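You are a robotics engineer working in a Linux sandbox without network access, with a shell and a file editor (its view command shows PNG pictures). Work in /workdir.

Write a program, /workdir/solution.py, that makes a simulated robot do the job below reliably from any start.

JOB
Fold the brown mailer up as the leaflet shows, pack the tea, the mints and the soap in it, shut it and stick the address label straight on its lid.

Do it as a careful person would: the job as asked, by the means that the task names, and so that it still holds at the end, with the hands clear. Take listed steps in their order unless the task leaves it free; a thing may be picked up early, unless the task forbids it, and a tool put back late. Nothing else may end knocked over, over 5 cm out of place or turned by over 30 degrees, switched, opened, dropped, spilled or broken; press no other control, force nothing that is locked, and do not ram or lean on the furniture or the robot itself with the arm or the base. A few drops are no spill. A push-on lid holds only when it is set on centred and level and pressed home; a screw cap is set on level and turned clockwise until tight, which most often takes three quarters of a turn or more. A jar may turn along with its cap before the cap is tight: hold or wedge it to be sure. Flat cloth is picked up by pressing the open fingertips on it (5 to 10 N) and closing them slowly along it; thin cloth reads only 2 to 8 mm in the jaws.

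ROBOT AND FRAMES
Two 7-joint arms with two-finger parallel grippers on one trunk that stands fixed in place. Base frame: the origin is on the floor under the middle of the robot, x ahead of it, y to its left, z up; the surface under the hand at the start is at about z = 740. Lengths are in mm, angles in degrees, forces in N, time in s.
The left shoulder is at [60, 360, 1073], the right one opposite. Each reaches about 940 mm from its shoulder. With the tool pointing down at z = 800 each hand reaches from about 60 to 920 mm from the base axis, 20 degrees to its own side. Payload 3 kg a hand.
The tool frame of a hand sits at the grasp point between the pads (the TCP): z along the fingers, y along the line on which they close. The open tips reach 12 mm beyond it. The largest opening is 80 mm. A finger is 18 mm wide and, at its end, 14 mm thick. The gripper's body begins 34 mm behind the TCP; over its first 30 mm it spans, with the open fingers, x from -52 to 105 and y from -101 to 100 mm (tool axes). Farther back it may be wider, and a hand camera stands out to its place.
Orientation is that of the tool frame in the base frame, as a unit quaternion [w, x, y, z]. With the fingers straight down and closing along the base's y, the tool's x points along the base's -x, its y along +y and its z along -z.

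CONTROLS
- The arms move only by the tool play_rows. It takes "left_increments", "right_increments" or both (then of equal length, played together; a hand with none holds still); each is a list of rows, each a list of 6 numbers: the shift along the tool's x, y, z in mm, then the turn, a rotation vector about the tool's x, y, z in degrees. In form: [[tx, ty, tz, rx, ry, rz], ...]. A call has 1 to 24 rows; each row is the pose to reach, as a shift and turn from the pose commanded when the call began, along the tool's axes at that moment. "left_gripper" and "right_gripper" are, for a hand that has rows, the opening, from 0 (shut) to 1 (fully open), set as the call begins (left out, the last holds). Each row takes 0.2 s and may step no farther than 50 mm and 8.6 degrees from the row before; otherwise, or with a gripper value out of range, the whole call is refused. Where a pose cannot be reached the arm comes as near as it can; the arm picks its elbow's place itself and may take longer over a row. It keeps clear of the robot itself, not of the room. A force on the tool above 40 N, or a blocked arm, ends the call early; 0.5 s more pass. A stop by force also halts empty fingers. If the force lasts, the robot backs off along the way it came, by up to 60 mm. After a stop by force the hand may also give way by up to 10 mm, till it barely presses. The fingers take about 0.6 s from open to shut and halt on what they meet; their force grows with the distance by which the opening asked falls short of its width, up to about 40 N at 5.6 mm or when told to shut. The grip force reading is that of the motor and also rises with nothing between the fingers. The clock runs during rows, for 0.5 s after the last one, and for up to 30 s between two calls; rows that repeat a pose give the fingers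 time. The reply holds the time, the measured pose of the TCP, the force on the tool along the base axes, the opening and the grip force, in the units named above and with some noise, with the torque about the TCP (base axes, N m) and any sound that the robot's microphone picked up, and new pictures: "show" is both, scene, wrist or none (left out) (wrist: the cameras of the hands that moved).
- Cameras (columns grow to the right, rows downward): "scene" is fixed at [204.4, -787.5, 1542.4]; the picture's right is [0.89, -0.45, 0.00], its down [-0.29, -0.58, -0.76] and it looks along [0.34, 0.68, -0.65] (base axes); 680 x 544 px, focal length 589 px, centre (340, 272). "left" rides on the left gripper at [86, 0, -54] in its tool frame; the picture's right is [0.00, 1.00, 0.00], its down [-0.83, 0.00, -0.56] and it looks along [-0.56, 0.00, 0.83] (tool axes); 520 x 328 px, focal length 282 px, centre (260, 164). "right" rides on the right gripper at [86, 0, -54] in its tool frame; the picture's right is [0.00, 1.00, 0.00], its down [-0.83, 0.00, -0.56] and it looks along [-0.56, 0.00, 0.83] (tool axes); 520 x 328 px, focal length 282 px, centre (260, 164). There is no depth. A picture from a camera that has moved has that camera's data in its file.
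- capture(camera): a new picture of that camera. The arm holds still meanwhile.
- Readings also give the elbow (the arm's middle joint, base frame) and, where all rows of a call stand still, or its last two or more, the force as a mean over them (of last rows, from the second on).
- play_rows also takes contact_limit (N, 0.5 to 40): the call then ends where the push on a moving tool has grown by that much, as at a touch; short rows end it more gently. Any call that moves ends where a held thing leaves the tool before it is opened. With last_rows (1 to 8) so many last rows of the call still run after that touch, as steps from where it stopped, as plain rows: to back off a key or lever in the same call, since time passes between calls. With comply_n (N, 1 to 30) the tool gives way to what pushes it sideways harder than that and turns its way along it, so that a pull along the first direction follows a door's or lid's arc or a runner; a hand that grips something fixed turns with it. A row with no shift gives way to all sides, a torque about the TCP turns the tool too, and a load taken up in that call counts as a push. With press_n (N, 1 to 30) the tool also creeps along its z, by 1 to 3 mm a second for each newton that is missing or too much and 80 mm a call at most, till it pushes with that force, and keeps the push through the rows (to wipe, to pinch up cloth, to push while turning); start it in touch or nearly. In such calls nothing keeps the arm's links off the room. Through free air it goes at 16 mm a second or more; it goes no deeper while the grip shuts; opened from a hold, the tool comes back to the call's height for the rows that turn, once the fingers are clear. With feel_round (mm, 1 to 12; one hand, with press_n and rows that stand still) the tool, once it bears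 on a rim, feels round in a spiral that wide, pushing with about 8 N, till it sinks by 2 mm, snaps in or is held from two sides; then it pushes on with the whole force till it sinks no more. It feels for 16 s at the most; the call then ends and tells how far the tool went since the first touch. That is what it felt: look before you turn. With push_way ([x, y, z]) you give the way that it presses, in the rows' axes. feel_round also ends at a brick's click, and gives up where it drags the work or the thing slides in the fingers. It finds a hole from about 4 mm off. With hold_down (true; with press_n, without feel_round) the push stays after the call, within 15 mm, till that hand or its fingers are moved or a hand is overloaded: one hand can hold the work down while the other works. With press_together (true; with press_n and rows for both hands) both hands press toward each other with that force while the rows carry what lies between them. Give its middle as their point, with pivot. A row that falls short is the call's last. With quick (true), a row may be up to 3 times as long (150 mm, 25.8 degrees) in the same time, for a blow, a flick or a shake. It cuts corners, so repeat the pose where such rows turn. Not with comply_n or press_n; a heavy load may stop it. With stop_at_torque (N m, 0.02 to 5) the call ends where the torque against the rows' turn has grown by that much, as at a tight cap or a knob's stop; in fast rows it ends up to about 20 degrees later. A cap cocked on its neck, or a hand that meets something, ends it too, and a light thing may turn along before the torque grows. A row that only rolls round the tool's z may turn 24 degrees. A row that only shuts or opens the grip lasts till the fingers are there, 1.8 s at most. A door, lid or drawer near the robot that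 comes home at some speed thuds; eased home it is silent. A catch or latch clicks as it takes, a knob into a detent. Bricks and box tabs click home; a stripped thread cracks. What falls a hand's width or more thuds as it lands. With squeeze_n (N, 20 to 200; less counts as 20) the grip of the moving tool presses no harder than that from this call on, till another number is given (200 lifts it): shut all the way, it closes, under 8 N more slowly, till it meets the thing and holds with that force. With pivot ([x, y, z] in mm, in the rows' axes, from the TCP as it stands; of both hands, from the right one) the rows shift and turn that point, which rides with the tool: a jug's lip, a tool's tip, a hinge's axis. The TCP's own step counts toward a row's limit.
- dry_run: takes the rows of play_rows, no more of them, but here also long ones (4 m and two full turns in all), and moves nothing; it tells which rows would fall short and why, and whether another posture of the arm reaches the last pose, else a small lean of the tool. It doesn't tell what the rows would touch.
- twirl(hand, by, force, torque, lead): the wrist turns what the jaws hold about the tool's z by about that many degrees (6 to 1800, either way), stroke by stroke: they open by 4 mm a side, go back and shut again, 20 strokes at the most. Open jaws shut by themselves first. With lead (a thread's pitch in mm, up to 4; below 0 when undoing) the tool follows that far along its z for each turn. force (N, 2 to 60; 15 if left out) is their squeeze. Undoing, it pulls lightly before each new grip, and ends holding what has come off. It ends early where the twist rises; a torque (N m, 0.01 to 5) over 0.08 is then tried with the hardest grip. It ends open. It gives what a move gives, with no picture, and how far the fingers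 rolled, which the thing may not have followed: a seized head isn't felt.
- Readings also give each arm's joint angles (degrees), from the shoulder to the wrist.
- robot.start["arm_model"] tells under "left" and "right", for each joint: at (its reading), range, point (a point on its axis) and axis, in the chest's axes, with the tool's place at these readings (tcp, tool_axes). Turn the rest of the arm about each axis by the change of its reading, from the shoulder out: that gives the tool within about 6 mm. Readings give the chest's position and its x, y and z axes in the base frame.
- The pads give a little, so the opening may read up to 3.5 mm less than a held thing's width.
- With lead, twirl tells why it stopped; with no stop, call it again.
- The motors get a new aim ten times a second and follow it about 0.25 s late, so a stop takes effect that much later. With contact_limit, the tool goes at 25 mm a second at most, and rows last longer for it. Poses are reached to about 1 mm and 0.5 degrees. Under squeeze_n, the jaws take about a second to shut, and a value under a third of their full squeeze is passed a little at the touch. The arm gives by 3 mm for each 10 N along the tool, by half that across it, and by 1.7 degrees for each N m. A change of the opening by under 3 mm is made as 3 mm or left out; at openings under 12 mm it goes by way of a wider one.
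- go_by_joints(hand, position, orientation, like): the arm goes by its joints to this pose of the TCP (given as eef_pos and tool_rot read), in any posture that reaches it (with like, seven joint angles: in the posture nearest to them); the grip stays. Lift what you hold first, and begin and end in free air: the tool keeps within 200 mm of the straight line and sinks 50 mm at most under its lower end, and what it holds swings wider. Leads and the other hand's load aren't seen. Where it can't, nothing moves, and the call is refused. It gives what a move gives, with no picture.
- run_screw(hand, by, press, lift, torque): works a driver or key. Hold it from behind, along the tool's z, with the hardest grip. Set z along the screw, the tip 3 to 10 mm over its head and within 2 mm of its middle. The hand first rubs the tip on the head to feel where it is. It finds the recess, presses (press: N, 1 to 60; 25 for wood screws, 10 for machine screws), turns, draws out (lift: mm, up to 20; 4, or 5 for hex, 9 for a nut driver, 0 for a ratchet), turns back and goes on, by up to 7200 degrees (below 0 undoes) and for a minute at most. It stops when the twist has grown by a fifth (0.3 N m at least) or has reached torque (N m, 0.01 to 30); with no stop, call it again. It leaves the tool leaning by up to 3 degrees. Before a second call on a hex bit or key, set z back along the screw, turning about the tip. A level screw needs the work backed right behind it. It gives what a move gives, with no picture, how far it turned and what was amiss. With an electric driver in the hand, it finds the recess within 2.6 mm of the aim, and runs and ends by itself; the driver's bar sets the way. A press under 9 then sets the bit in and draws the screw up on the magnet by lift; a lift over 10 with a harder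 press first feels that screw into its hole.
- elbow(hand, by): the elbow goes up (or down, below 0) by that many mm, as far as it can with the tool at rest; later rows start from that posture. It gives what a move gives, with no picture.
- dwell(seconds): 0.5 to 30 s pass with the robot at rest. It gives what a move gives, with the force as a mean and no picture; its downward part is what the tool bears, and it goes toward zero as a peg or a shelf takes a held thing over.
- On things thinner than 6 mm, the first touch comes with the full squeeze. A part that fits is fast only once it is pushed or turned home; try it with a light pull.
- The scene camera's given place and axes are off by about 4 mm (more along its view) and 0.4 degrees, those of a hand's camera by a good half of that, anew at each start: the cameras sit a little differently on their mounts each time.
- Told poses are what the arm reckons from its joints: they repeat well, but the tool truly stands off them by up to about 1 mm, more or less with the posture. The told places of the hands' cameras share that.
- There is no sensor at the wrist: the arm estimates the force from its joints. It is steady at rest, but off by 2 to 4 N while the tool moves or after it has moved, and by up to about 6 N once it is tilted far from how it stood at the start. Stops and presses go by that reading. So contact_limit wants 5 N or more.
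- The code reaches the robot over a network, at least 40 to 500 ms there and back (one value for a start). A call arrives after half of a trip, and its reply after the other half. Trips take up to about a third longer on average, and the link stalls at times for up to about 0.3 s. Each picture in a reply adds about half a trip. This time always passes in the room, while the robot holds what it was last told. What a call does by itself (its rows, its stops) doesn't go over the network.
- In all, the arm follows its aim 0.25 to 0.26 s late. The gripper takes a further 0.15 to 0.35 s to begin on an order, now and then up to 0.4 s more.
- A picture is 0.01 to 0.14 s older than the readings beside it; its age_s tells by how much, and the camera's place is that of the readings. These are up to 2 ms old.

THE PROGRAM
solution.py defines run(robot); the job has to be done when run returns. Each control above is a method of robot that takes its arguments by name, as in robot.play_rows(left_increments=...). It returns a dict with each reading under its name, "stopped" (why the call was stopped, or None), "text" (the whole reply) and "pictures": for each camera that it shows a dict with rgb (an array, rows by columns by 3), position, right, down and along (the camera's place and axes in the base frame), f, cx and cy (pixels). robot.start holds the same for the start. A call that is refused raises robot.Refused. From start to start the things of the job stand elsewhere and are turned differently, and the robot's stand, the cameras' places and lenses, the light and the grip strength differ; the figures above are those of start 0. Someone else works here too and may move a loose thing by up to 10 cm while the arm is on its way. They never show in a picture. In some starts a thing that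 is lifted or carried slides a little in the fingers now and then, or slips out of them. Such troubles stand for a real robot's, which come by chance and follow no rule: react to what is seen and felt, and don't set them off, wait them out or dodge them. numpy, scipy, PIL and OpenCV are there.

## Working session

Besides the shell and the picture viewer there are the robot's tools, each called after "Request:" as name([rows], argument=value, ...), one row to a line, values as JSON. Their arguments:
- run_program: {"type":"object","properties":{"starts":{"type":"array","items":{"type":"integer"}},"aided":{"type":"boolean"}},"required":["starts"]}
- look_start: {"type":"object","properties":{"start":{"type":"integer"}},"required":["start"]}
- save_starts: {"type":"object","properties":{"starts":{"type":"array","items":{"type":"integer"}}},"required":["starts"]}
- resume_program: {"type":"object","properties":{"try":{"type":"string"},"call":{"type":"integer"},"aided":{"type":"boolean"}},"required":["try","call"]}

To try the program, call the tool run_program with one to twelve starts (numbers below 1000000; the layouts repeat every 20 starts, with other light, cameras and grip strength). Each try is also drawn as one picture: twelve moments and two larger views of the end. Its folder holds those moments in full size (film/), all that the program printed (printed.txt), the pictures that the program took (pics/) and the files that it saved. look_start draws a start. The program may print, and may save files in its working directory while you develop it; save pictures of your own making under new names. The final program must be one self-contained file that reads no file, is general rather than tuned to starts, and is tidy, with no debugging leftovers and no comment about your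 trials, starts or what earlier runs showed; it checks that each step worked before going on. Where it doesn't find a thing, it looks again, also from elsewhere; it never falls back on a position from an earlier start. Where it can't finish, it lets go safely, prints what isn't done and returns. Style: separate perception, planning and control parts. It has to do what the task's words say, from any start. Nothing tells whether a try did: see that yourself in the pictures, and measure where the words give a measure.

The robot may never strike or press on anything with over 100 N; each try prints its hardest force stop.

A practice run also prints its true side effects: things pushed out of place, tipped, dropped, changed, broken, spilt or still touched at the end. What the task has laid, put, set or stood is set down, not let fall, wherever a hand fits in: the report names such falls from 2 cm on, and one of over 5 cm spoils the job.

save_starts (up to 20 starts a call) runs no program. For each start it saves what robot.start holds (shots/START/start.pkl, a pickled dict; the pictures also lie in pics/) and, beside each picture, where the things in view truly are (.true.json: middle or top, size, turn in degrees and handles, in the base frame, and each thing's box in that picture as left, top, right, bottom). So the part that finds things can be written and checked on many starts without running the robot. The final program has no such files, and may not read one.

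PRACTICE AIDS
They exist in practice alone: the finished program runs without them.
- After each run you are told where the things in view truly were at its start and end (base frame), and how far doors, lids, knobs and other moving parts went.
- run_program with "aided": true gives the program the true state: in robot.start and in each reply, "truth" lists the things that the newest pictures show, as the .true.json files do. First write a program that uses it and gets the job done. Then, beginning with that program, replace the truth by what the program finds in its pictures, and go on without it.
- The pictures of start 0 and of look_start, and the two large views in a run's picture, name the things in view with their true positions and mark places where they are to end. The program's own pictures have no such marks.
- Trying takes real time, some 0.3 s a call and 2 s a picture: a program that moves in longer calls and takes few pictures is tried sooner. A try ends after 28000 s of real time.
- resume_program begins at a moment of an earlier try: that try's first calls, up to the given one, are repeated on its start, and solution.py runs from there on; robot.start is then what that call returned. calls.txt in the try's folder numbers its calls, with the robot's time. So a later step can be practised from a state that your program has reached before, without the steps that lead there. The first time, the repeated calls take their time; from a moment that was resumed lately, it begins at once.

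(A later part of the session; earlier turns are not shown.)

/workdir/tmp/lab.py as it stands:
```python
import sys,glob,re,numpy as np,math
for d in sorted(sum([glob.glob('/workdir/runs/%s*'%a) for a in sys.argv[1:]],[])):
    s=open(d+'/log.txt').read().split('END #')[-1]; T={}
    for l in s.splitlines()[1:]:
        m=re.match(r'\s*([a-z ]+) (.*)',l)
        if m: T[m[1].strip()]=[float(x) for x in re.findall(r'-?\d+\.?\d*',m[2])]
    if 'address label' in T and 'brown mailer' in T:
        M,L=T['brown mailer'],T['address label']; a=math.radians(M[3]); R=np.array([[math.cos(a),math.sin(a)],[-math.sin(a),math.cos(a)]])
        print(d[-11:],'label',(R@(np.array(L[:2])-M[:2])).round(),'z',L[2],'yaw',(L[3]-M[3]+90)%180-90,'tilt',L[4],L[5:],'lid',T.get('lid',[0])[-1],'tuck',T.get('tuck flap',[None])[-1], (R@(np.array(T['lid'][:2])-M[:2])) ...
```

Request:
run_program(starts=[62,63,75,61,64,66,69,70,72,74,79,80], aided=true)

```text
start 62: the program ran to its end; ended at 1537 s after 671 calls; force stops 1, the hardest at 40 N; side effects: none; picture: runs/085_start62/film.png
truly, at the start (base frame, mm): brown mailer middle [358.0, -54.0, 741.0], turned -98.0 degrees; tea middle [476.0, 350.0, 750.0], turned 134.0 degrees; brown mailer inside top [362.0, -54.0, 743.0], turned -98.0 degrees; mints middle [364.0, 424.0, 749.0], turned -14.0 degrees; soap middle [320.0, 245.0, 750.0], turned -113.0 degrees; address label middle [428.0, -394.0, 815.0], turned -99.0 degrees; brown mailer back wall middle [451.0, -67.0, 741.0], turned to -0.0 degrees (shut 90.0, open 0.0); brown mailer lid middle [543.0, -79.0, 741.0], turned to -0.0 degrees (shut 90.0, open 0.0); brown mailer right back ear middle [432.0, -193.0, 741.0], turned to 0.0 degrees (shut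 90.0, open 0.0); brown mailer right lid wing middle [528.0, -194.0, 741.0], turned to 0.0 degrees (shut 90.0, open 0.0); brown mailer left back ear middle [467.0, 60.0, 741.0], turned to 0.0 degrees (shut 90.0, open 0.0); brown mailer left lid wing middle [559.0, 36.0, 741.0], turned to 0.0 degrees (shut 90.0, open 0.0); brown mailer tuck flap middle [631.0, -91.0, 741.0], turned to -0.0 degrees (shut 90.0, open 0.0); brown mailer right outer wall middle [339.0, -188.0, 741.0], turned to 0.0 degrees (shut 90.0, open 0.0); brown mailer left outer wall middle [377.0, 81.0, 741.0], turned to 0.0 degrees (shut 90.0, open 0.0); brown mailer right wall top middle [334.0, -224.0, 741.0], turned to 0.0 degrees (shut 90.0, open 0.0)
truly, at the end (base frame, mm): address label middle [504.0, -16.0, 806.0], turned 12.0 degrees; label feeder middle [476.0, -477.0, 777.0], turned -146.0 degrees
truly, parts that move: brown mailer back wall turns from 90 (shut) to 0 (open) degrees: -0 at the start, -0 to 91.2 on the way, 90.7 at the end; brown mailer lid turns from 90 (shut) to 0 (open) degrees: -0 at the start, -0.8 to 91.5 on the way, 91.5 at the end; brown mailer right back ear turns from 90 (shut) to 0 (open) degrees: 0 at the start, 0 to 168.4 on the way, 89.6 at the end; brown mailer right lid wing turns from 90 (shut) to 0 (open) degrees: 0 at the start, 0 to 164 on the way, 89.1 at the end; brown mailer left back ear turns from 90 (shut) to 0 (open) degrees: 0 at the start, 0 to 167.6 on the way, 89.6 at the end; brown mailer left lid wing turns from 90 (shut) to 0 (open) degrees: 0 at the start, 0 to 167.7 on the way, 90.5 at the end; brown mailer tuck flap turns from 90 (shut) to 0 (open) degrees: -0 at the start, -0 to 101.7 on the way, 88.1 at the end; brown mailer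 right outer wall turns from 90 (shut) to 0 (open) degrees: 0 at the start, 0 to 90.4 on the way, 89.6 at the end
raise the walls: the mints has moved
pack the mints, soap: stopped in row 4 (left hand): the held thing left the tool; the commanded pose is now the measured one

start 63: the program ran to its end; ended at 1197 s after 581 calls; force stops 0; side effects: none; picture: runs/085_start63/film.png
truly, at the start (base frame, mm): brown mailer middle [328.0, 75.0, 741.0], turned -96.0 degrees; tea middle [454.0, 366.0, 750.0], turned 59.0 degrees; brown mailer inside top [332.0, 74.0, 743.0], turned -96.0 degrees; mints middle [534.0, 253.0, 749.0], turned -172.0 degrees; soap middle [303.0, 391.0, 750.0], turned 126.0 degrees; address label middle [615.0, -275.0, 815.0], turned -91.0 degrees; leaflet middle [812.0, 147.0, 873.0], turned -79.0 degrees; brown mailer tuck flap middle [602.0, 43.0, 741.0], turned to -0.0 degrees (shut 90.0, open 0.0); brown mailer lid middle [513.0, 53.0, 741.0], turned to -0.0 degrees (shut 90.0, open 0.0); brown mailer right lid wing middle [501.0, -62.0, 741.0], turned to 0.0 degrees (shut 90.0, open 0.0); brown mailer left inner wall middle [351.0, 280.0, 741.0], turned to 0.0 degrees (shut 90.0, open 0.0); brown mailer left lid wing middle [527.0, 169.0, 741.0], turned to 0.0 degrees (shut 90.0, open 0.0); brown mailer left wall top middle [347.0, 245.0, 741.0], turned to 0.0 degrees (shut 90.0, open 0.0); brown mailer back wall middle [422.0, 64.0, 741.0], turned to -0.0 degrees (shut 90.0, open 0.0); brown mailer left back ear middle [435.0, 191.0, 741.0], turned to 0.0 degrees (shut 90.0, open 0.0); brown mailer right back ear middle [406.0, -63.0, 741.0], turned to 0.0 degrees (shut 90.0, open 0.0)
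truly, at the end (base frame, mm): address label middle [539.0, 4.0, 806.0], turned 168.0 degrees; label feeder middle [655.0, -275.0, 777.0], turned -91.0 degrees
truly, parts that move: brown mailer tuck flap turns from 90 (shut) to 0 (open) degrees: -0 at the start, -0 to 101.4 on the way, 88.1 at the end; brown mailer lid turns from 90 (shut) to 0 (open) degrees: -0 at the start, -0.7 to 91.5 on the way, 91.5 at the end; brown mailer right lid wing turns from 90 (shut) to 0 (open) degrees: 0 at the start, 0 to 166.7 on the way, 89.5 at the end; brown mailer left inner wall turns from 90 (shut) to 0 (open) degrees: 0 at the start, 0 to 113.3 on the way, 90.3 at the end; brown mailer left lid wing turns from 90 (shut) to 0 (open) degrees: 0 at the start, 0 to 165.4 on the way, 89.1 at the end; brown mailer left wall top turns from 90 (shut) to 0 (open) degrees: 0 at the start, 0 to 99.5 on the way, 89 at the end; brown mailer back wall turns from 90 (shut) to 0 (open) degrees: -0 at the start, -0.3 to 91.2 on the way, 90.7 at the end; brown mailer left back ear turns from 90 (shut) to 0 (open) degrees: 0 at the start, 0 to 168.5 on the way, 89.6 at the end
fold 3 of the ears: the tea has moved

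start 75: the program ran to its end; ended at 1115 s after 521 calls; force stops 0; side effects: none; picture: runs/085_start75/film.png
truly, at the start (base frame, mm): brown mailer middle [521.0, 103.0, 741.0], turned -137.0 degrees; tea middle [514.0, 340.0, 750.0], turned -171.0 degrees; brown mailer inside top [524.0, 101.0, 743.0], turned -137.0 degrees; mints middle [410.0, 459.0, 749.0], turned 76.0 degrees; soap middle [419.0, 317.0, 750.0], turned -8.0 degrees; brown mailer right back ear middle [492.0, -51.0, 741.0], turned to 0.0 degrees (shut 90.0, open 0.0); brown mailer right lid wing middle [565.0, -113.0, 741.0], turned to 0.0 degrees (shut 90.0, open 0.0); brown mailer right outer wall middle [422.0, 10.0, 741.0], turned to 0.0 degrees (shut 90.0, open 0.0); brown mailer right wall top middle [396.0, -14.0, 741.0], turned to 0.0 degrees (shut 90.0, open 0.0); brown mailer right inner wall middle [370.0, -38.0, 741.0], turned to 0.0 degrees (shut 90.0, open 0.0); brown mailer back wall middle [586.0, 35.0, 741.0], turned to -0.0 degrees (shut 90.0, open 0.0); brown mailer lid middle [649.0, -32.0, 741.0], turned to -0.0 degrees (shut 90.0, open 0.0); brown mailer right front ear middle [365.0, 84.0, 741.0], turned to -0.0 degrees (shut 90.0, open 0.0); brown mailer left front ear middle [551.0, 258.0, 741.0], turned to -0.0 degrees (shut 90.0, open 0.0); brown mailer tuck flap middle [710.0, -97.0, 741.0], turned to -0.0 degrees (shut 90.0, open 0.0); brown mailer front wall middle [457.0, 172.0, 741.0], turned to 0.0 degrees (shut 90.0, open 0.0)
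truly, at the end (base frame, mm): address label middle [459.0, 82.0, 806.0], turned -18.0 degrees; label feeder middle [520.0, -398.0, 777.0], turned -110.0 degrees; brown mailer front wall middle [498.0, 136.0, 774.0], turned to 89.4 degrees (shut 90.0, open 0.0); brown mailer right wall top middle [383.0, 108.0, 807.0], turned to 88.9 degrees (shut 90.0, open 0.0); brown mailer lid middle [479.0, 77.0, 804.0], turned to 91.5 degrees (shut 90.0, open 0.0)
truly, parts that move: brown mailer right back ear turns from 90 (shut) to 0 (open) degrees: 0 at the start, 0 to 168.4 on the way, 89.6 at the end; brown mailer right lid wing turns from 90 (shut) to 0 (open) degrees: 0 at the start, 0 to 166.1 on the way, 89.6 at the end; brown mailer right outer wall turns from 90 (shut) to 0 (open) degrees: 0 at the start, 0 to 90.4 on the way, 89.6 at the end; brown mailer right wall top turns from 90 (shut) to 0 (open) degrees: 0 at the start, 0 to 99.3 on the way, 88.9 at the end; brown mailer right inner wall turns from 90 (shut) to 0 (open) degrees: 0 at the start, 0 to 111.2 on the way, 90.5 at the end; brown mailer back wall turns from 90 (shut) to 0 (open) degrees: -0 at the start, -0 to 91.2 on the way, 90.7 at the end; brown mailer lid turns from 90 (shut) to 0 (open) degrees: -0 at the start, -1.9 to 91.5 on the way, 91.5 at the end; brown mailer right front ear turns from 90 (shut) to 0 (open) degrees: -0 at the start, -0 to 168.2 on the way, 89.5 at the end

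start 61: the program ran to its end; ended at 1089 s after 498 calls; force stops 0; side effects: none; picture: runs/085_start61/film.png
truly, at the start (base frame, mm): brown mailer middle [504.0, -2.0, 741.0], turned -73.0 degrees; tea middle [626.0, 408.0, 750.0], turned 169.0 degrees; brown mailer inside top [508.0, -1.0, 743.0], turned -73.0 degrees; mints middle [658.0, 310.0, 749.0], turned 65.0 degrees; soap middle [435.0, 302.0, 750.0], turned -126.0 degrees; address label middle [648.0, -229.0, 815.0], turned -85.0 degrees; label feeder middle [688.0, -226.0, 777.0], turned -85.0 degrees; brown mailer right outer wall middle [544.0, -132.0, 741.0], turned to 0.0 degrees (shut 90.0, open 0.0); brown mailer right wall top middle [555.0, -166.0, 741.0], turned to 0.0 degrees (shut 90.0, open 0.0); brown mailer right inner wall middle [565.0, -200.0, 741.0], turned to 0.0 degrees (shut 90.0, open 0.0); brown mailer right back ear middle [630.0, -97.0, 741.0], turned to 0.0 degrees (shut 90.0, open 0.0); brown mailer right front ear middle [453.0, -151.0, 741.0], turned to -0.0 degrees (shut 90.0, open 0.0); brown mailer left lid wing middle [649.0, 164.0, 741.0], turned to 0.0 degrees (shut 90.0, open 0.0); brown mailer back wall middle [594.0, 25.0, 741.0], turned to -0.0 degrees (shut 90.0, open 0.0); brown mailer right lid wing middle [717.0, -58.0, 741.0], turned to 0.0 degrees (shut 90.0, open 0.0); brown mailer left back ear middle [555.0, 147.0, 741.0], turned to 0.0 degrees (shut 90.0, open 0.0)
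truly, at the end (base frame, mm): brown mailer middle [467.0, 85.0, 741.0], turned -81.0 degrees; address label middle [473.0, 67.0, 806.0], turned 99.0 degrees; brown mailer left wall top middle [452.0, 184.0, 807.0], turned to 90.1 degrees (shut 90.0, open 0.0); brown mailer left outer wall middle [451.0, 187.0, 774.0], turned to 89.6 degrees (shut 90.0, open 0.0); brown mailer left lid wing middle [454.0, 176.0, 780.0], turned to 89.3 degrees (shut 90.0, open 0.0); brown mailer left inner wall middle [452.0, 180.0, 774.0], turned to 89.3 degrees (shut 90.0, open 0.0); label feeder middle [688.0, -226.0, 777.0], turned -85.0 degrees; brown mailer lid middle [467.0, 85.0, 804.0], turned to 91.5 degrees (shut 90.0, open 0.0)
truly, parts that move: brown mailer right outer wall turns from 90 (shut) to 0 (open) degrees: 0 at the start, 0 to 90.4 on the way, 89.6 at the end; brown mailer right wall top turns from 90 (shut) to 0 (open) degrees: 0 at the start, 0 to 99.1 on the way, 87.7 at the end; brown mailer right inner wall turns from 90 (shut) to 0 (open) degrees: 0 at the start, 0 to 110.5 on the way, 91.6 at the end; brown mailer right back ear turns from 90 (shut) to 0 (open) degrees: 0 at the start, 0 to 168.5 on the way, 89.6 at the end; brown mailer right front ear turns from 90 (shut) to 0 (open) degrees: -0 at the start, -0 to 169.1 on the way, 89.5 at the end; brown mailer left lid wing turns from 90 (shut) to 0 (open) degrees: 0 at the start, 0 to 164.6 on the way, 89.3 at the end; brown mailer back wall turns from 90 (shut) to 0 (open) degrees: -0 at the start, -0 to 91.2 on the way, 90.7 at the end; brown mailer right lid wing turns from 90 (shut) to 0 (open) degrees: 0 at the start, 0 to 167.1 on the way, 89.9 at the end

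start 64: the program ran to its end; ended at 1031 s after 519 calls; force stops 0; side effects: none; picture: runs/085_start64/film.png
truly, at the start (base frame, mm): brown mailer middle [549.0, -10.0, 741.0], turned -137.0 degrees; tea middle [660.0, 342.0, 750.0], turned -41.0 degrees; brown mailer inside top [551.0, -13.0, 743.0], turned -137.0 degrees; mints middle [424.0, 374.0, 749.0], turned 11.0 degrees; soap middle [526.0, 270.0, 750.0], turned -29.0 degrees; address label middle [464.0, -291.0, 815.0], turned -110.0 degrees; brown mailer right back ear middle [517.0, -165.0, 741.0], turned to 0.0 degrees (shut 90.0, open 0.0); label feeder middle [501.0, -305.0, 777.0], turned -110.0 degrees; brown mailer right lid wing middle [590.0, -227.0, 741.0], turned to 0.0 degrees (shut 90.0, open 0.0); brown mailer right outer wall middle [448.0, -102.0, 741.0], turned to 0.0 degrees (shut 90.0, open 0.0); brown mailer right wall top middle [422.0, -127.0, 741.0], turned to 0.0 degrees (shut 90.0, open 0.0); brown mailer back wall middle [612.0, -80.0, 741.0], turned to -0.0 degrees (shut 90.0, open 0.0); brown mailer right inner wall middle [396.0, -150.0, 741.0], turned to 0.0 degrees (shut 90.0, open 0.0); brown mailer lid middle [675.0, -148.0, 741.0], turned to -0.0 degrees (shut 90.0, open 0.0); brown mailer right front ear middle [392.0, -28.0, 741.0], turned to -0.0 degrees (shut 90.0, open 0.0); brown mailer tuck flap middle [735.0, -213.0, 741.0], turned to -0.0 degrees (shut 90.0, open 0.0)
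truly, at the end (base frame, mm): address label middle [465.0, 91.0, 806.0], turned -21.0 degrees; label feeder middle [502.0, -305.0, 777.0], turned -110.0 degrees; brown mailer right wall top middle [387.0, 117.0, 807.0], turned to 88.6 degrees (shut 90.0, open 0.0); brown mailer front wall middle [503.0, 140.0, 774.0], turned to 89.4 degrees (shut 90.0, open 0.0); brown mailer lid middle [481.0, 82.0, 804.0], turned to 91.5 degrees (shut 90.0, open 0.0)
truly, parts that move: brown mailer right back ear turns from 90 (shut) to 0 (open) degrees: 0 at the start, 0 to 168.5 on the way, 89.6 at the end; brown mailer right lid wing turns from 90 (shut) to 0 (open) degrees: 0 at the start, 0 to 166.3 on the way, 89.1 at the end; brown mailer right outer wall turns from 90 (shut) to 0 (open) degrees: 0 at the start, 0 to 90.4 on the way, 89.6 at the end; brown mailer right wall top turns from 90 (shut) to 0 (open) degrees: 0 at the start, 0 to 98.5 on the way, 88.6 at the end; brown mailer back wall turns from 90 (shut) to 0 (open) degrees: -0 at the start, -0 to 91.2 on the way, 90.7 at the end; brown mailer right inner wall turns from 90 (shut) to 0 (open) degrees: 0 at the start, 0 to 108.5 on the way, 90.7 at the end; brown mailer lid turns from 90 (shut) to 0 (open) degrees: -0 at the start, -2 to 91.5 on the way, 91.5 at the end; brown mailer right front ear turns from 90 (shut) to 0 (open) degrees: -0 at the start, -0 to 169.4 on the way, 89.5 at the end

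start 66: the program ran to its end; ended at 1210 s after 529 calls; force stops 0; side effects: none; picture: runs/085_start66/film.png
truly, at the start (base frame, mm): brown mailer middle [440.0, 175.0, 741.0], turned -117.0 degrees; tea middle [715.0, 426.0, 750.0], turned -110.0 degrees; brown mailer inside top [444.0, 173.0, 743.0], turned -117.0 degrees; mints middle [533.0, 468.0, 749.0], turned 145.0 degrees; soap middle [407.0, 450.0, 750.0], turned 148.0 degrees; address label middle [603.0, -135.0, 815.0], turned -84.0 degrees; brown mailer left front ear middle [415.0, 330.0, 741.0], turned to -0.0 degrees (shut 90.0, open 0.0); brown mailer left inner wall middle [534.0, 359.0, 741.0], turned to 0.0 degrees (shut 90.0, open 0.0); brown mailer left wall top middle [518.0, 328.0, 741.0], turned to 0.0 degrees (shut 90.0, open 0.0); label feeder middle [644.0, -131.0, 777.0], turned -84.0 degrees; brown mailer left outer wall middle [502.0, 296.0, 741.0], turned to 0.0 degrees (shut 90.0, open 0.0); brown mailer tuck flap middle [686.0, 50.0, 741.0], turned to -0.0 degrees (shut 90.0, open 0.0); leaflet middle [887.0, 62.0, 873.0], turned -96.0 degrees; brown mailer right lid wing middle [555.0, -14.0, 741.0], turned to 0.0 degrees (shut 90.0, open 0.0); brown mailer lid middle [606.0, 90.0, 741.0], turned to -0.0 degrees (shut 90.0, open 0.0); brown mailer back wall middle [524.0, 132.0, 741.0], turned to -0.0 degrees (shut 90.0, open 0.0)
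truly, at the end (base frame, mm): address label middle [537.0, 125.0, 806.0], turned -179.0 degrees; brown mailer back wall middle [519.0, 184.0, 774.0], turned to 90.7 degrees (shut 90.0, open 0.0); brown mailer lid middle [520.0, 124.0, 804.0], turned to 91.5 degrees (shut 90.0, open 0.0); brown mailer left wall top middle [420.0, 121.0, 807.0], turned to 89.3 degrees (shut 90.0, open 0.0); brown mailer right wall top middle [620.0, 126.0, 807.0], turned to 80.7 degrees (shut 90.0, open 0.0); brown mailer left inner wall middle [424.0, 121.0, 775.0], turned to 90.1 degrees (shut 90.0, open 0.0); brown mailer left outer wall middle [417.0, 120.0, 774.0], turned to 89.6 degrees (shut 90.0, open 0.0)
truly, parts that move: brown mailer left front ear turns from 90 (shut) to 0 (open) degrees: -0 at the start, -0 to 168.2 on the way, 89.5 at the end; brown mailer left inner wall turns from 90 (shut) to 0 (open) degrees: 0 at the start, 0 to 110.6 on the way, 90.1 at the end; brown mailer left wall top turns from 90 (shut) to 0 (open) degrees: 0 at the start, 0 to 99.4 on the way, 89.3 at the end; brown mailer left outer wall turns from 90 (shut) to 0 (open) degrees: 0 at the start, 0 to 90.4 on the way, 89.6 at the end; brown mailer tuck flap turns from 90 (shut) to 0 (open) degrees: -0 at the start, -0 to 101.6 on the way, 88.1 at the end; brown mailer right lid wing turns from 90 (shut) to 0 (open) degrees: 0 at the start, 0 to 165.1 on the way, 89.4 at the end; brown mailer lid turns from 90 (shut) to 0 (open) degrees: -0 at the start, -0.6 to 91.5 on the way, 91.5 at the end; brown mailer back wall turns from 90 (shut) to 0 (open) degrees: -0 at the start, -0 to 91.2 on the way, 90.7 at the end

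start 69: the program ran to its end; ended at 1247 s after 601 calls; force stops 0; side effects: none; picture: runs/085_start69/film.png
truly, at the start (base frame, mm): brown mailer middle [424.0, -83.0, 741.0], turned -100.0 degrees; tea middle [649.0, 225.0, 750.0], turned 138.0 degrees; brown mailer inside top [428.0, -83.0, 743.0], turned -100.0 degrees; mints middle [349.0, 288.0, 749.0], turned -126.0 degrees; soap middle [568.0, 356.0, 750.0], turned -34.0 degrees; address label middle [539.0, -387.0, 815.0], turned -125.0 degrees; brown mailer right back ear middle [493.0, -224.0, 741.0], turned to 0.0 degrees (shut 90.0, open 0.0); brown mailer right lid wing middle [588.0, -230.0, 741.0], turned to 0.0 degrees (shut 90.0, open 0.0); brown mailer back wall middle [517.0, -99.0, 741.0], turned to -0.0 degrees (shut 90.0, open 0.0); brown mailer right outer wall middle [400.0, -217.0, 741.0], turned to 0.0 degrees (shut 90.0, open 0.0); brown mailer right wall top middle [394.0, -252.0, 741.0], turned to 0.0 degrees (shut 90.0, open 0.0); brown mailer lid middle [607.0, -115.0, 741.0], turned to -0.0 degrees (shut 90.0, open 0.0); brown mailer right inner wall middle [388.0, -287.0, 741.0], turned to 0.0 degrees (shut 90.0, open 0.0); label feeder middle [572.0, -411.0, 777.0], turned -125.0 degrees; brown mailer tuck flap middle [695.0, -130.0, 741.0], turned to -0.0 degrees (shut 90.0, open 0.0); brown mailer right front ear middle [310.0, -192.0, 741.0], turned to -0.0 degrees (shut 90.0, open 0.0)
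truly, at the end (base frame, mm): address label middle [405.0, 7.0, 806.0], turned 2.0 degrees; label feeder middle [572.0, -411.0, 777.0], turned -125.0 degrees
truly, parts that move: brown mailer right back ear turns from 90 (shut) to 0 (open) degrees: 0 at the start, 0 to 168.2 on the way, 89.6 at the end; brown mailer right lid wing turns from 90 (shut) to 0 (open) degrees: 0 at the start, 0 to 166.9 on the way, 89.8 at the end; brown mailer back wall turns from 90 (shut) to 0 (open) degrees: -0 at the start, -0 to 91.2 on the way, 90.7 at the end; brown mailer right outer wall turns from 90 (shut) to 0 (open) degrees: 0 at the start, 0 to 90.4 on the way, 89.7 at the end; brown mailer right wall top turns from 90 (shut) to 0 (open) degrees: 0 at the start, 0 to 99.2 on the way, 80.3 at the end; brown mailer lid turns from 90 (shut) to 0 (open) degrees: -0 at the start, -0.9 to 91.5 on the way, 91.5 at the end; brown mailer right inner wall turns from 90 (shut) to 0 (open) degrees: 0 at the start, 0 to 109.8 on the way, 99 at the end; brown mailer tuck flap turns from 90 (shut) to 0 (open) degrees: -0 at the start, -0 to 101.4 on the way, 88.1 at the end
pack the tea, mints, soap: the tea has moved
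pack the mints, soap: stopped (left hand): the held thing left the tool; the commanded pose is now the measured one
pack the mints, soap: stopped in row 5 (left hand): the held thing left the tool; the commanded pose is now the measured one

start 70: the program ran to its end; ended at 1379 s after 579 calls; force stops 0; side effects: none; picture: runs/085_start70/film.png
truly, at the start (base frame, mm): brown mailer middle [345.0, 65.0, 741.0], turned -68.0 degrees; tea middle [357.0, 426.0, 750.0], turned 84.0 degrees; brown mailer inside top [348.0, 67.0, 743.0], turned -68.0 degrees; mints middle [606.0, 312.0, 749.0], turned -145.0 degrees; soap middle [491.0, 452.0, 750.0], turned 38.0 degrees; address label middle [453.0, -325.0, 815.0], turned -69.0 degrees; brown mailer right outer wall middle [396.0, -61.0, 741.0], turned to 0.0 degrees (shut 90.0, open 0.0); brown mailer right wall top middle [409.0, -94.0, 741.0], turned to 0.0 degrees (shut 90.0, open 0.0); brown mailer right back ear middle [478.0, -18.0, 741.0], turned to 0.0 degrees (shut 90.0, open 0.0); brown mailer right inner wall middle [422.0, -127.0, 741.0], turned to 0.0 degrees (shut 90.0, open 0.0); brown mailer right front ear middle [307.0, -88.0, 741.0], turned to -0.0 degrees (shut 90.0, open 0.0); brown mailer back wall middle [432.0, 100.0, 741.0], turned to -0.0 degrees (shut 90.0, open 0.0); brown mailer front wall middle [258.0, 30.0, 741.0], turned to 0.0 degrees (shut 90.0, open 0.0); brown mailer right lid wing middle [562.0, 28.0, 741.0], turned to 0.0 degrees (shut 90.0, open 0.0); brown mailer left lid wing middle [474.0, 243.0, 741.0], turned to 0.0 degrees (shut 90.0, open 0.0); brown mailer left back ear middle [383.0, 218.0, 741.0], turned to 0.0 degrees (shut 90.0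, open 0.0)
truly, at the end (base frame, mm): address label middle [422.0, 102.0, 806.0], turned -180.0 degrees; label feeder middle [491.0, -311.0, 777.0], turned -69.0 degrees; brown mailer front wall middle [440.0, 162.0, 774.0], turned to 89.4 degrees (shut 90.0, open 0.0); brown mailer tuck flap middle [440.0, 159.0, 773.0], turned to 88.1 degrees (shut 90.0, open 0.0); brown mailer left wall top middle [541.0, 101.0, 807.0], turned to 88.6 degrees (shut 90.0, open 0.0); brown mailer lid middle [440.0, 99.0, 804.0], turned to 91.5 degrees (shut 90.0, open 0.0)
truly, parts that move: brown mailer right outer wall turns from 90 (shut) to 0 (open) degrees: 0 at the start, 0 to 90.4 on the way, 89.6 at the end; brown mailer right wall top turns from 90 (shut) to 0 (open) degrees: 0 at the start, 0 to 99 on the way, 89 at the end; brown mailer right back ear turns from 90 (shut) to 0 (open) degrees: 0 at the start, 0 to 168.5 on the way, 89.6 at the end; brown mailer right inner wall turns from 90 (shut) to 0 (open) degrees: 0 at the start, 0 to 108.3 on the way, 90.4 at the end; brown mailer right front ear turns from 90 (shut) to 0 (open) degrees: -0 at the start, -0 to 168.6 on the way, 89.5 at the end; brown mailer back wall turns from 90 (shut) to 0 (open) degrees: -0 at the start, -0 to 91.2 on the way, 90.7 at the end; brown mailer front wall turns from 90 (shut) to 0 (open) degrees: 0 at the start, -8.2 to 91.2 on the way, 89.4 at the end; brown mailer right lid wing turns from 90 (shut) to 0 (open) degrees: 0 at the start, 0 to 166 on the way, 90.4 at the end

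start 72: the program ran to its end; ended at 1291 s after 630 calls; force stops 0; side effects: none; picture: runs/085_start72/film.png
truly, at the start (base frame, mm): brown mailer middle [325.0, -59.0, 741.0], turned -81.0 degrees; tea middle [580.0, 210.0, 750.0], turned -77.0 degrees; brown mailer inside top [329.0, -58.0, 743.0], turned -81.0 degrees; mints middle [387.0, 187.0, 749.0], turned 115.0 degrees; soap middle [434.0, 363.0, 750.0], turned 31.0 degrees; address label middle [503.0, -346.0, 815.0], turned -124.0 degrees; brown mailer right lid wing middle [528.0, -145.0, 741.0], turned to 0.0 degrees (shut 90.0, open 0.0); brown mailer tuck flap middle [597.0, -17.0, 741.0], turned to -0.0 degrees (shut 90.0, open 0.0); label feeder middle [536.0, -369.0, 777.0], turned -124.0 degrees; brown mailer lid middle [509.0, -31.0, 741.0], turned to -0.0 degrees (shut 90.0, open 0.0); brown mailer right back ear middle [436.0, -171.0, 741.0], turned to 0.0 degrees (shut 90.0, open 0.0); leaflet middle [832.0, 61.0, 873.0], turned -78.0 degrees; brown mailer back wall middle [418.0, -45.0, 741.0], turned to -0.0 degrees (shut 90.0, open 0.0); brown mailer left lid wing middle [492.0, 84.0, 741.0], turned to 0.0 degrees (shut 90.0, open 0.0); brown mailer left back ear middle [397.0, 81.0, 741.0], turned to 0.0 degrees (shut 90.0, open 0.0); brown mailer right outer wall middle [346.0, -193.0, 741.0], turned to 0.0 degrees (shut 90.0, open 0.0)
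truly, at the end (base frame, mm): address label middle [396.0, 6.0, 806.0], turned 5.0 degrees; label feeder middle [536.0, -369.0, 777.0], turned -124.0 degrees
truly, parts that move: brown mailer right lid wing turns from 90 (shut) to 0 (open) degrees: 0 at the start, 0 to 165.9 on the way, 89.2 at the end; brown mailer tuck flap turns from 90 (shut) to 0 (open) degrees: -0 at the start, -0 to 100 on the way, 88.1 at the end; brown mailer lid turns from 90 (shut) to 0 (open) degrees: -0 at the start, -0.9 to 91.5 on the way, 91.5 at the end; brown mailer right back ear turns from 90 (shut) to 0 (open) degrees: 0 at the start, 0 to 165.8 on the way, 89.6 at the end; brown mailer back wall turns from 90 (shut) to 0 (open) degrees: -0 at the start, -0 to 91.2 on the way, 90.7 at the end; brown mailer left lid wing turns from 90 (shut) to 0 (open) degrees: 0 at the start, 0 to 163.3 on the way, 89.1 at the end; brown mailer left back ear turns from 90 (shut) to 0 (open) degrees: 0 at the start, 0 to 165.7 on the way, 89.6 at the end; brown mailer right outer wall turns from 90 (shut) to 0 (open) degrees: 0 at the start, 0 to 90.4 on the way, 89.6 at the end
raise the walls: the soap has moved

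start 74: the program ran to its end; ended at 1280 s after 626 calls; force stops 2, the hardest at 40 N; side effects: none; picture: runs/085_start74/film.png
truly, at the start (base frame, mm): brown mailer middle [410.0, -25.0, 741.0], turned -49.0 degrees; tea middle [355.0, 259.0, 750.0], turned 60.0 degrees; brown mailer inside top [413.0, -22.0, 743.0], turned -49.0 degrees; mints middle [601.0, 302.0, 749.0], turned 69.0 degrees; soap middle [342.0, 359.0, 750.0], turned -35.0 degrees; address label middle [574.0, -381.0, 815.0], turned -80.0 degrees; brown mailer right inner wall middle [545.0, -182.0, 741.0], turned to 0.0 degrees (shut 90.0, open 0.0); brown mailer right wall top middle [522.0, -155.0, 741.0], turned to 0.0 degrees (shut 90.0, open 0.0); brown mailer right back ear middle [563.0, -61.0, 741.0], turned to 0.0 degrees (shut 90.0, open 0.0); brown mailer left lid wing middle [477.0, 185.0, 741.0], turned to 0.0 degrees (shut 90.0, open 0.0); brown mailer right outer wall middle [498.0, -128.0, 741.0], turned to 0.0 degrees (shut 90.0, open 0.0); leaflet middle [856.0, -84.0, 873.0], turned -89.0 degrees; brown mailer right lid wing middle [628.0, 9.0, 741.0], turned to 0.0 degrees (shut 90.0, open 0.0); label feeder middle [614.0, -374.0, 777.0], turned -80.0 degrees; brown mailer left back ear middle [398.0, 132.0, 741.0], turned to 0.0 degrees (shut 90.0, open 0.0); brown mailer right front ear middle [422.0, -182.0, 741.0], turned to -0.0 degrees (shut 90.0, open 0.0)
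truly, at the end (base frame, mm): address label middle [522.0, 100.0, 806.0], turned 0.0 degrees; label feeder middle [614.0, -374.0, 777.0], turned -80.0 degrees; brown mailer back wall middle [503.0, 163.0, 774.0], turned to 90.7 degrees (shut 90.0, open 0.0); brown mailer lid middle [503.0, 103.0, 804.0], turned to 91.5 degrees (shut 90.0, open 0.0); brown mailer left wall top middle [403.0, 102.0, 807.0], turned to 88.7 degrees (shut 90.0, open 0.0); brown mailer right wall top middle [603.0, 102.0, 807.0], turned to 80.5 degrees (shut 90.0, open 0.0)
truly, parts that move: brown mailer right inner wall turns from 90 (shut) to 0 (open) degrees: 0 at the start, 0 to 113.6 on the way, 98.8 at the end; brown mailer right wall top turns from 90 (shut) to 0 (open) degrees: 0 at the start, 0 to 98.9 on the way, 80.5 at the end; brown mailer right back ear turns from 90 (shut) to 0 (open) degrees: 0 at the start, 0 to 168.3 on the way, 89.6 at the end; brown mailer left lid wing turns from 90 (shut) to 0 (open) degrees: 0 at the start, 0 to 166 on the way, 89.2 at the end; brown mailer right outer wall turns from 90 (shut) to 0 (open) degrees: 0 at the start, 0 to 90.4 on the way, 89.6 at the end; brown mailer right lid wing turns from 90 (shut) to 0 (open) degrees: 0 at the start, 0 to 165 on the way, 89.1 at the end; brown mailer left back ear turns from 90 (shut) to 0 (open) degrees: 0 at the start, 0 to 166.5 on the way, 89.6 at the end; brown mailer right front ear turns from 90 (shut) to 0 (open) degrees: -0 at the start, -0 to 167.9 on the way, 89.6 at the end

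start 79: the program ran to its end; ended at 1106 s after 507 calls; force stops 0; side effects: none; picture: runs/085_start79/film.png
truly, at the start (base frame, mm): brown mailer middle [535.0, -46.0, 741.0], turned -116.0 degrees; tea middle [669.0, 298.0, 750.0], turned -90.0 degrees; brown mailer inside top [539.0, -48.0, 743.0], turned -116.0 degrees; mints middle [578.0, 339.0, 749.0], turned -113.0 degrees; soap middle [475.0, 239.0, 750.0], turned 70.0 degrees; address label middle [499.0, -409.0, 815.0], turned -92.0 degrees; brown mailer right lid wing middle [652.0, -233.0, 741.0], turned to 0.0 degrees (shut 90.0, open 0.0); brown mailer right back ear middle [562.0, -201.0, 741.0], turned to 0.0 degrees (shut 90.0, open 0.0); brown mailer lid middle [702.0, -128.0, 741.0], turned to -0.0 degrees (shut 90.0, open 0.0); label feeder middle [540.0, -411.0, 777.0], turned -92.0 degrees; brown mailer back wall middle [620.0, -87.0, 741.0], turned to -0.0 degrees (shut 90.0, open 0.0); brown mailer tuck flap middle [782.0, -167.0, 741.0], turned to -0.0 degrees (shut 90.0, open 0.0); brown mailer right outer wall middle [475.0, -168.0, 741.0], turned to 0.0 degrees (shut 90.0, open 0.0); brown mailer right wall top middle [459.0, -200.0, 741.0], turned to 0.0 degrees (shut 90.0, open 0.0); brown mailer right inner wall middle [444.0, -232.0, 741.0], turned to 0.0 degrees (shut 90.0, open 0.0); brown mailer left inner wall middle [626.0, 140.0, 741.0], turned to 0.0 degrees (shut 90.0, open 0.0)
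truly, at the end (base frame, mm): address label middle [422.0, 38.0, 806.0], turned 1.0 degrees; label feeder middle [540.0, -411.0, 777.0], turned -92.0 degrees
truly, parts that move: brown mailer right lid wing turns from 90 (shut) to 0 (open) degrees: 0 at the start, 0 to 168.1 on the way, 90.2 at the end; brown mailer right back ear turns from 90 (shut) to 0 (open) degrees: 0 at the start, 0 to 167.2 on the way, 89.6 at the end; brown mailer lid turns from 90 (shut) to 0 (open) degrees: -0 at the start, -1 to 91.5 on the way, 91.5 at the end; brown mailer back wall turns from 90 (shut) to 0 (open) degrees: -0 at the start, -0.1 to 91.2 on the way, 90.7 at the end; brown mailer tuck flap turns from 90 (shut) to 0 (open) degrees: -0 at the start, -0 to 101.3 on the way, 88.1 at the end; brown mailer right outer wall turns from 90 (shut) to 0 (open) degrees: 0 at the start, 0 to 90.4 on the way, 89.7 at the end; brown mailer right wall top turns from 90 (shut) to 0 (open) degrees: 0 at the start, 0 to 99.6 on the way, 80.4 at the end; brown mailer right inner wall turns from 90 (shut) to 0 (open) degrees: 0 at the start, 0 to 114.5 on the way, 98.8 at the end

start 80: the program ran to its end; ended at 1197 s after 509 calls; force stops 0; side effects: none; picture: runs/085_start80/film.png
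truly, at the start (base frame, mm): brown mailer middle [570.0, -114.0, 741.0], turned 62.0 degrees; tea middle [550.0, 219.0, 750.0], turned -29.0 degrees; brown mailer inside top [567.0, -113.0, 743.0], turned 62.0 degrees; mints middle [763.0, 155.0, 749.0], turned 26.0 degrees; soap middle [437.0, 246.0, 750.0], turned -169.0 degrees; address label middle [738.0, -449.0, 815.0], turned -69.0 degrees; brown mailer left front ear middle [593.0, -271.0, 741.0], turned to -0.0 degrees (shut 90.0, open 0.0); brown mailer front wall middle [653.0, -158.0, 741.0], turned to 0.0 degrees (shut 90.0, open 0.0); brown mailer left outer wall middle [507.0, -235.0, 741.0], turned to 0.0 degrees (shut 90.0, open 0.0); brown mailer right lid wing middle [459.0, 76.0, 741.0], turned to 0.0 degrees (shut 90.0, open 0.0); brown mailer left wall top middle [490.0, -266.0, 741.0], turned to 0.0 degrees (shut 90.0, open 0.0); brown mailer right back ear middle [548.0, 42.0, 741.0], turned to 0.0 degrees (shut 90.0, open 0.0); brown mailer left inner wall middle [473.0, -298.0, 741.0], turned to 0.0 degrees (shut 90.0, open 0.0); label feeder middle [776.0, -434.0, 777.0], turned -69.0 degrees; brown mailer right inner wall middle [667.0, 69.0, 741.0], turned to 0.0 degrees (shut 90.0, open 0.0); brown mailer right wall top middle [651.0, 37.0, 741.0], turned to 0.0 degrees (shut 90.0, open 0.0)
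truly, at the end (base frame, mm): address label middle [509.0, 13.0, 806.0], turned -30.0 degrees
truly, parts that move: brown mailer left front ear turns from 90 (shut) to 0 (open) degrees: -0 at the start, -0 to 168.2 on the way, 89.6 at the end; brown mailer front wall turns from 90 (shut) to 0 (open) degrees: 0 at the start, -10.1 to 92.2 on the way, 89.4 at the end; brown mailer left outer wall turns from 90 (shut) to 0 (open) degrees: 0 at the start, 0 to 90.5 on the way, 89.7 at the end; brown mailer right lid wing turns from 90 (shut) to 0 (open) degrees: 0 at the start, 0 to 167.6 on the way, 90.8 at the end; brown mailer left wall top turns from 90 (shut) to 0 (open) degrees: 0 at the start, 0 to 99.1 on the way, 79.8 at the end; brown mailer right back ear turns from 90 (shut) to 0 (open) degrees: 0 at the start, 0 to 167.5 on the way, 89.6 at the end; brown mailer left inner wall turns from 90 (shut) to 0 (open) degrees: 0 at the start, 0 to 107.9 on the way, 99.5 at the end; brown mailer right inner wall turns from 90 (shut) to 0 (open) degrees: 0 at the start, 0 to 110.2 on the way, 90.2 at the end
raise the walls: the walls do not stand
```

```bash
cd /workdir; cp -r src tmp/src_085; python tmp/lab.py 085; grep -h "feeder@" runs/085_start62/moves.txt | cut -c1-60,140-260; grep -h "40 N\|thud" runs/085*/log.txt | cut -c1-90; ./sec 085_start80 raise 170 | head -24
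```

```text
085_start61 label [19.  3.] z 806.0 yaw 0.0 tilt 2.0 [804.0, 808.0] lid 91.5 tuck None [0. 0.]
085_start62 label [20. -2.] z 806.0 yaw 0.0 tilt 2.0 [804.0, 808.0] lid 0 tuck None 
085_start63 label [17. -2.] z 806.0 yaw -1.0 tilt 2.0 [804.0, 808.0] lid 0 tuck None 
085_start64 label [18. -3.] z 806.0 yaw -1.0 tilt 2.0 [804.0, 808.0] lid 91.5 tuck 88.1 [0. 0.]
085_start66 label [17.  2.] z 806.0 yaw 0.0 tilt 2.0 [804.0, 808.0] lid 91.5 tuck None [0. 1.]
085_start69 label [17.  5.] z 806.0 yaw 1.0 tilt 2.0 [804.0, 808.0] lid 0 tuck None 
085_start70 label [18. -2.] z 806.0 yaw 0.0 tilt 2.0 [804.0, 808.0] lid 91.5 tuck 88.1 [0. 1.]
085_start72 label [19.  5.] z 806.0 yaw 1.0 tilt 2.0 [804.0, 808.0] lid 0 tuck None 
085_start74 label [19. -2.] z 806.0 yaw 0.0 tilt 2.0 [804.0, 808.0] lid 91.5 tuck None [0. 1.]
085_start75 label [21.  1.] z 806.0 yaw 0.0 tilt 2.0 [804.0, 808.0] lid 91.5 tuck 88.1 [0. 0.]
085_start79 label [19. -4.] z 806.0 yaw 0.0 tilt 2.0 [804.0, 808.0] lid 0 tuck None 
085_start80 label [16. -5.] z 806.0 yaw -1.0 tilt 2.0 [804.0, 808.0] lid 0 tuck None 
2 go_b r rows=0 p=[487.8, -382.4, 1128.3] F=[0.1, 0.4, -0.3]-401,777,-99
225 play r rows=16 p=[641.3, -606.5, 774.5] F=[-0.1, 0.6, -0p@638,-607,765,-173 label@452,-442,815,-146 feeder@475,-476,777,-146
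   #85 play_rows stopped in row 12 (right hand): the force on the tool passed its limit at
   #403 go_by_joints heard: thud / stopped (left hand): the held thing left the tool; the 
   #426 play_rows heard: thud / stopped in row 5 (left hand): the held thing left the tool
   #70 play_rows stopped in row 1 (right hand): the force on the tool passed its limit at 
   #119 play_rows stopped in row 6 (right hand): the force on the tool passed its limit at
--- 085_start80
== raise_walls #128 t=342
 plan 1 rlrl [600.8 -80.2 99.9] merit 14
 #140 stopped in row 12 (left hand): the held thing left the tool
 #147 square 0.42 0.9 77.6 [600.3 -78.8 100.3] back err [-47.3 -8.4 59.6] yaw -0.7 fw=84/? bw=78/0.3
PRINT raise the walls: the walls do not stand
 #153 look [599. -78.8 100.7] back err [-1. 0.2 0.1] yaw -0.3 fw=0/? bw=1/?
== raise_walls #153 t=401
 plan 1 rlrl [599. -78.8 100.7] merit 13
 #171 square 0.89 0.6 83.9 [592.8 -78.1 101.1] back err [-1.2 0.4 -0.3] yaw 0.1 fw=82/82.1 bw=84/83.7
 #175 square 0.81 1.2 88.2 [594.5 -76.3 101.9] back err [ 0.2 1.5 -0. ] yaw 0.9 fw=87/86.6 bw=88/87.5
 #177 square 0.82 1.4 88.5 [595. -75.9 102. ] back err [ 0.4 1.7 -0. ] yaw 1.0 fw=87/86.6 bw=88/87.6
 #188 square 0.93 1.2 86.5 [594.9 -78.5 101.5] back err [ 0.3 -1. -0.1] yaw 0.5 fw=81/92.2 bw=87/85.6 row=1/?
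 #191 square 0.93 1.2 87.9 [595.1 -78.7 101.4] back err [ 1. -0.5 -0. ] yaw 0.4 fw=82/91.2 bw=88/87.0 row=1/?
 #196 stopped in row 2 (left hand): the held thing left the tool
 #199 stopped in row 1 (left hand): the held thing left the tool
 #205 heard: click, click
 #213 look [595.7 -78.7 100.7] back err [0.3 0.8 0. ] yaw -1.3 
```

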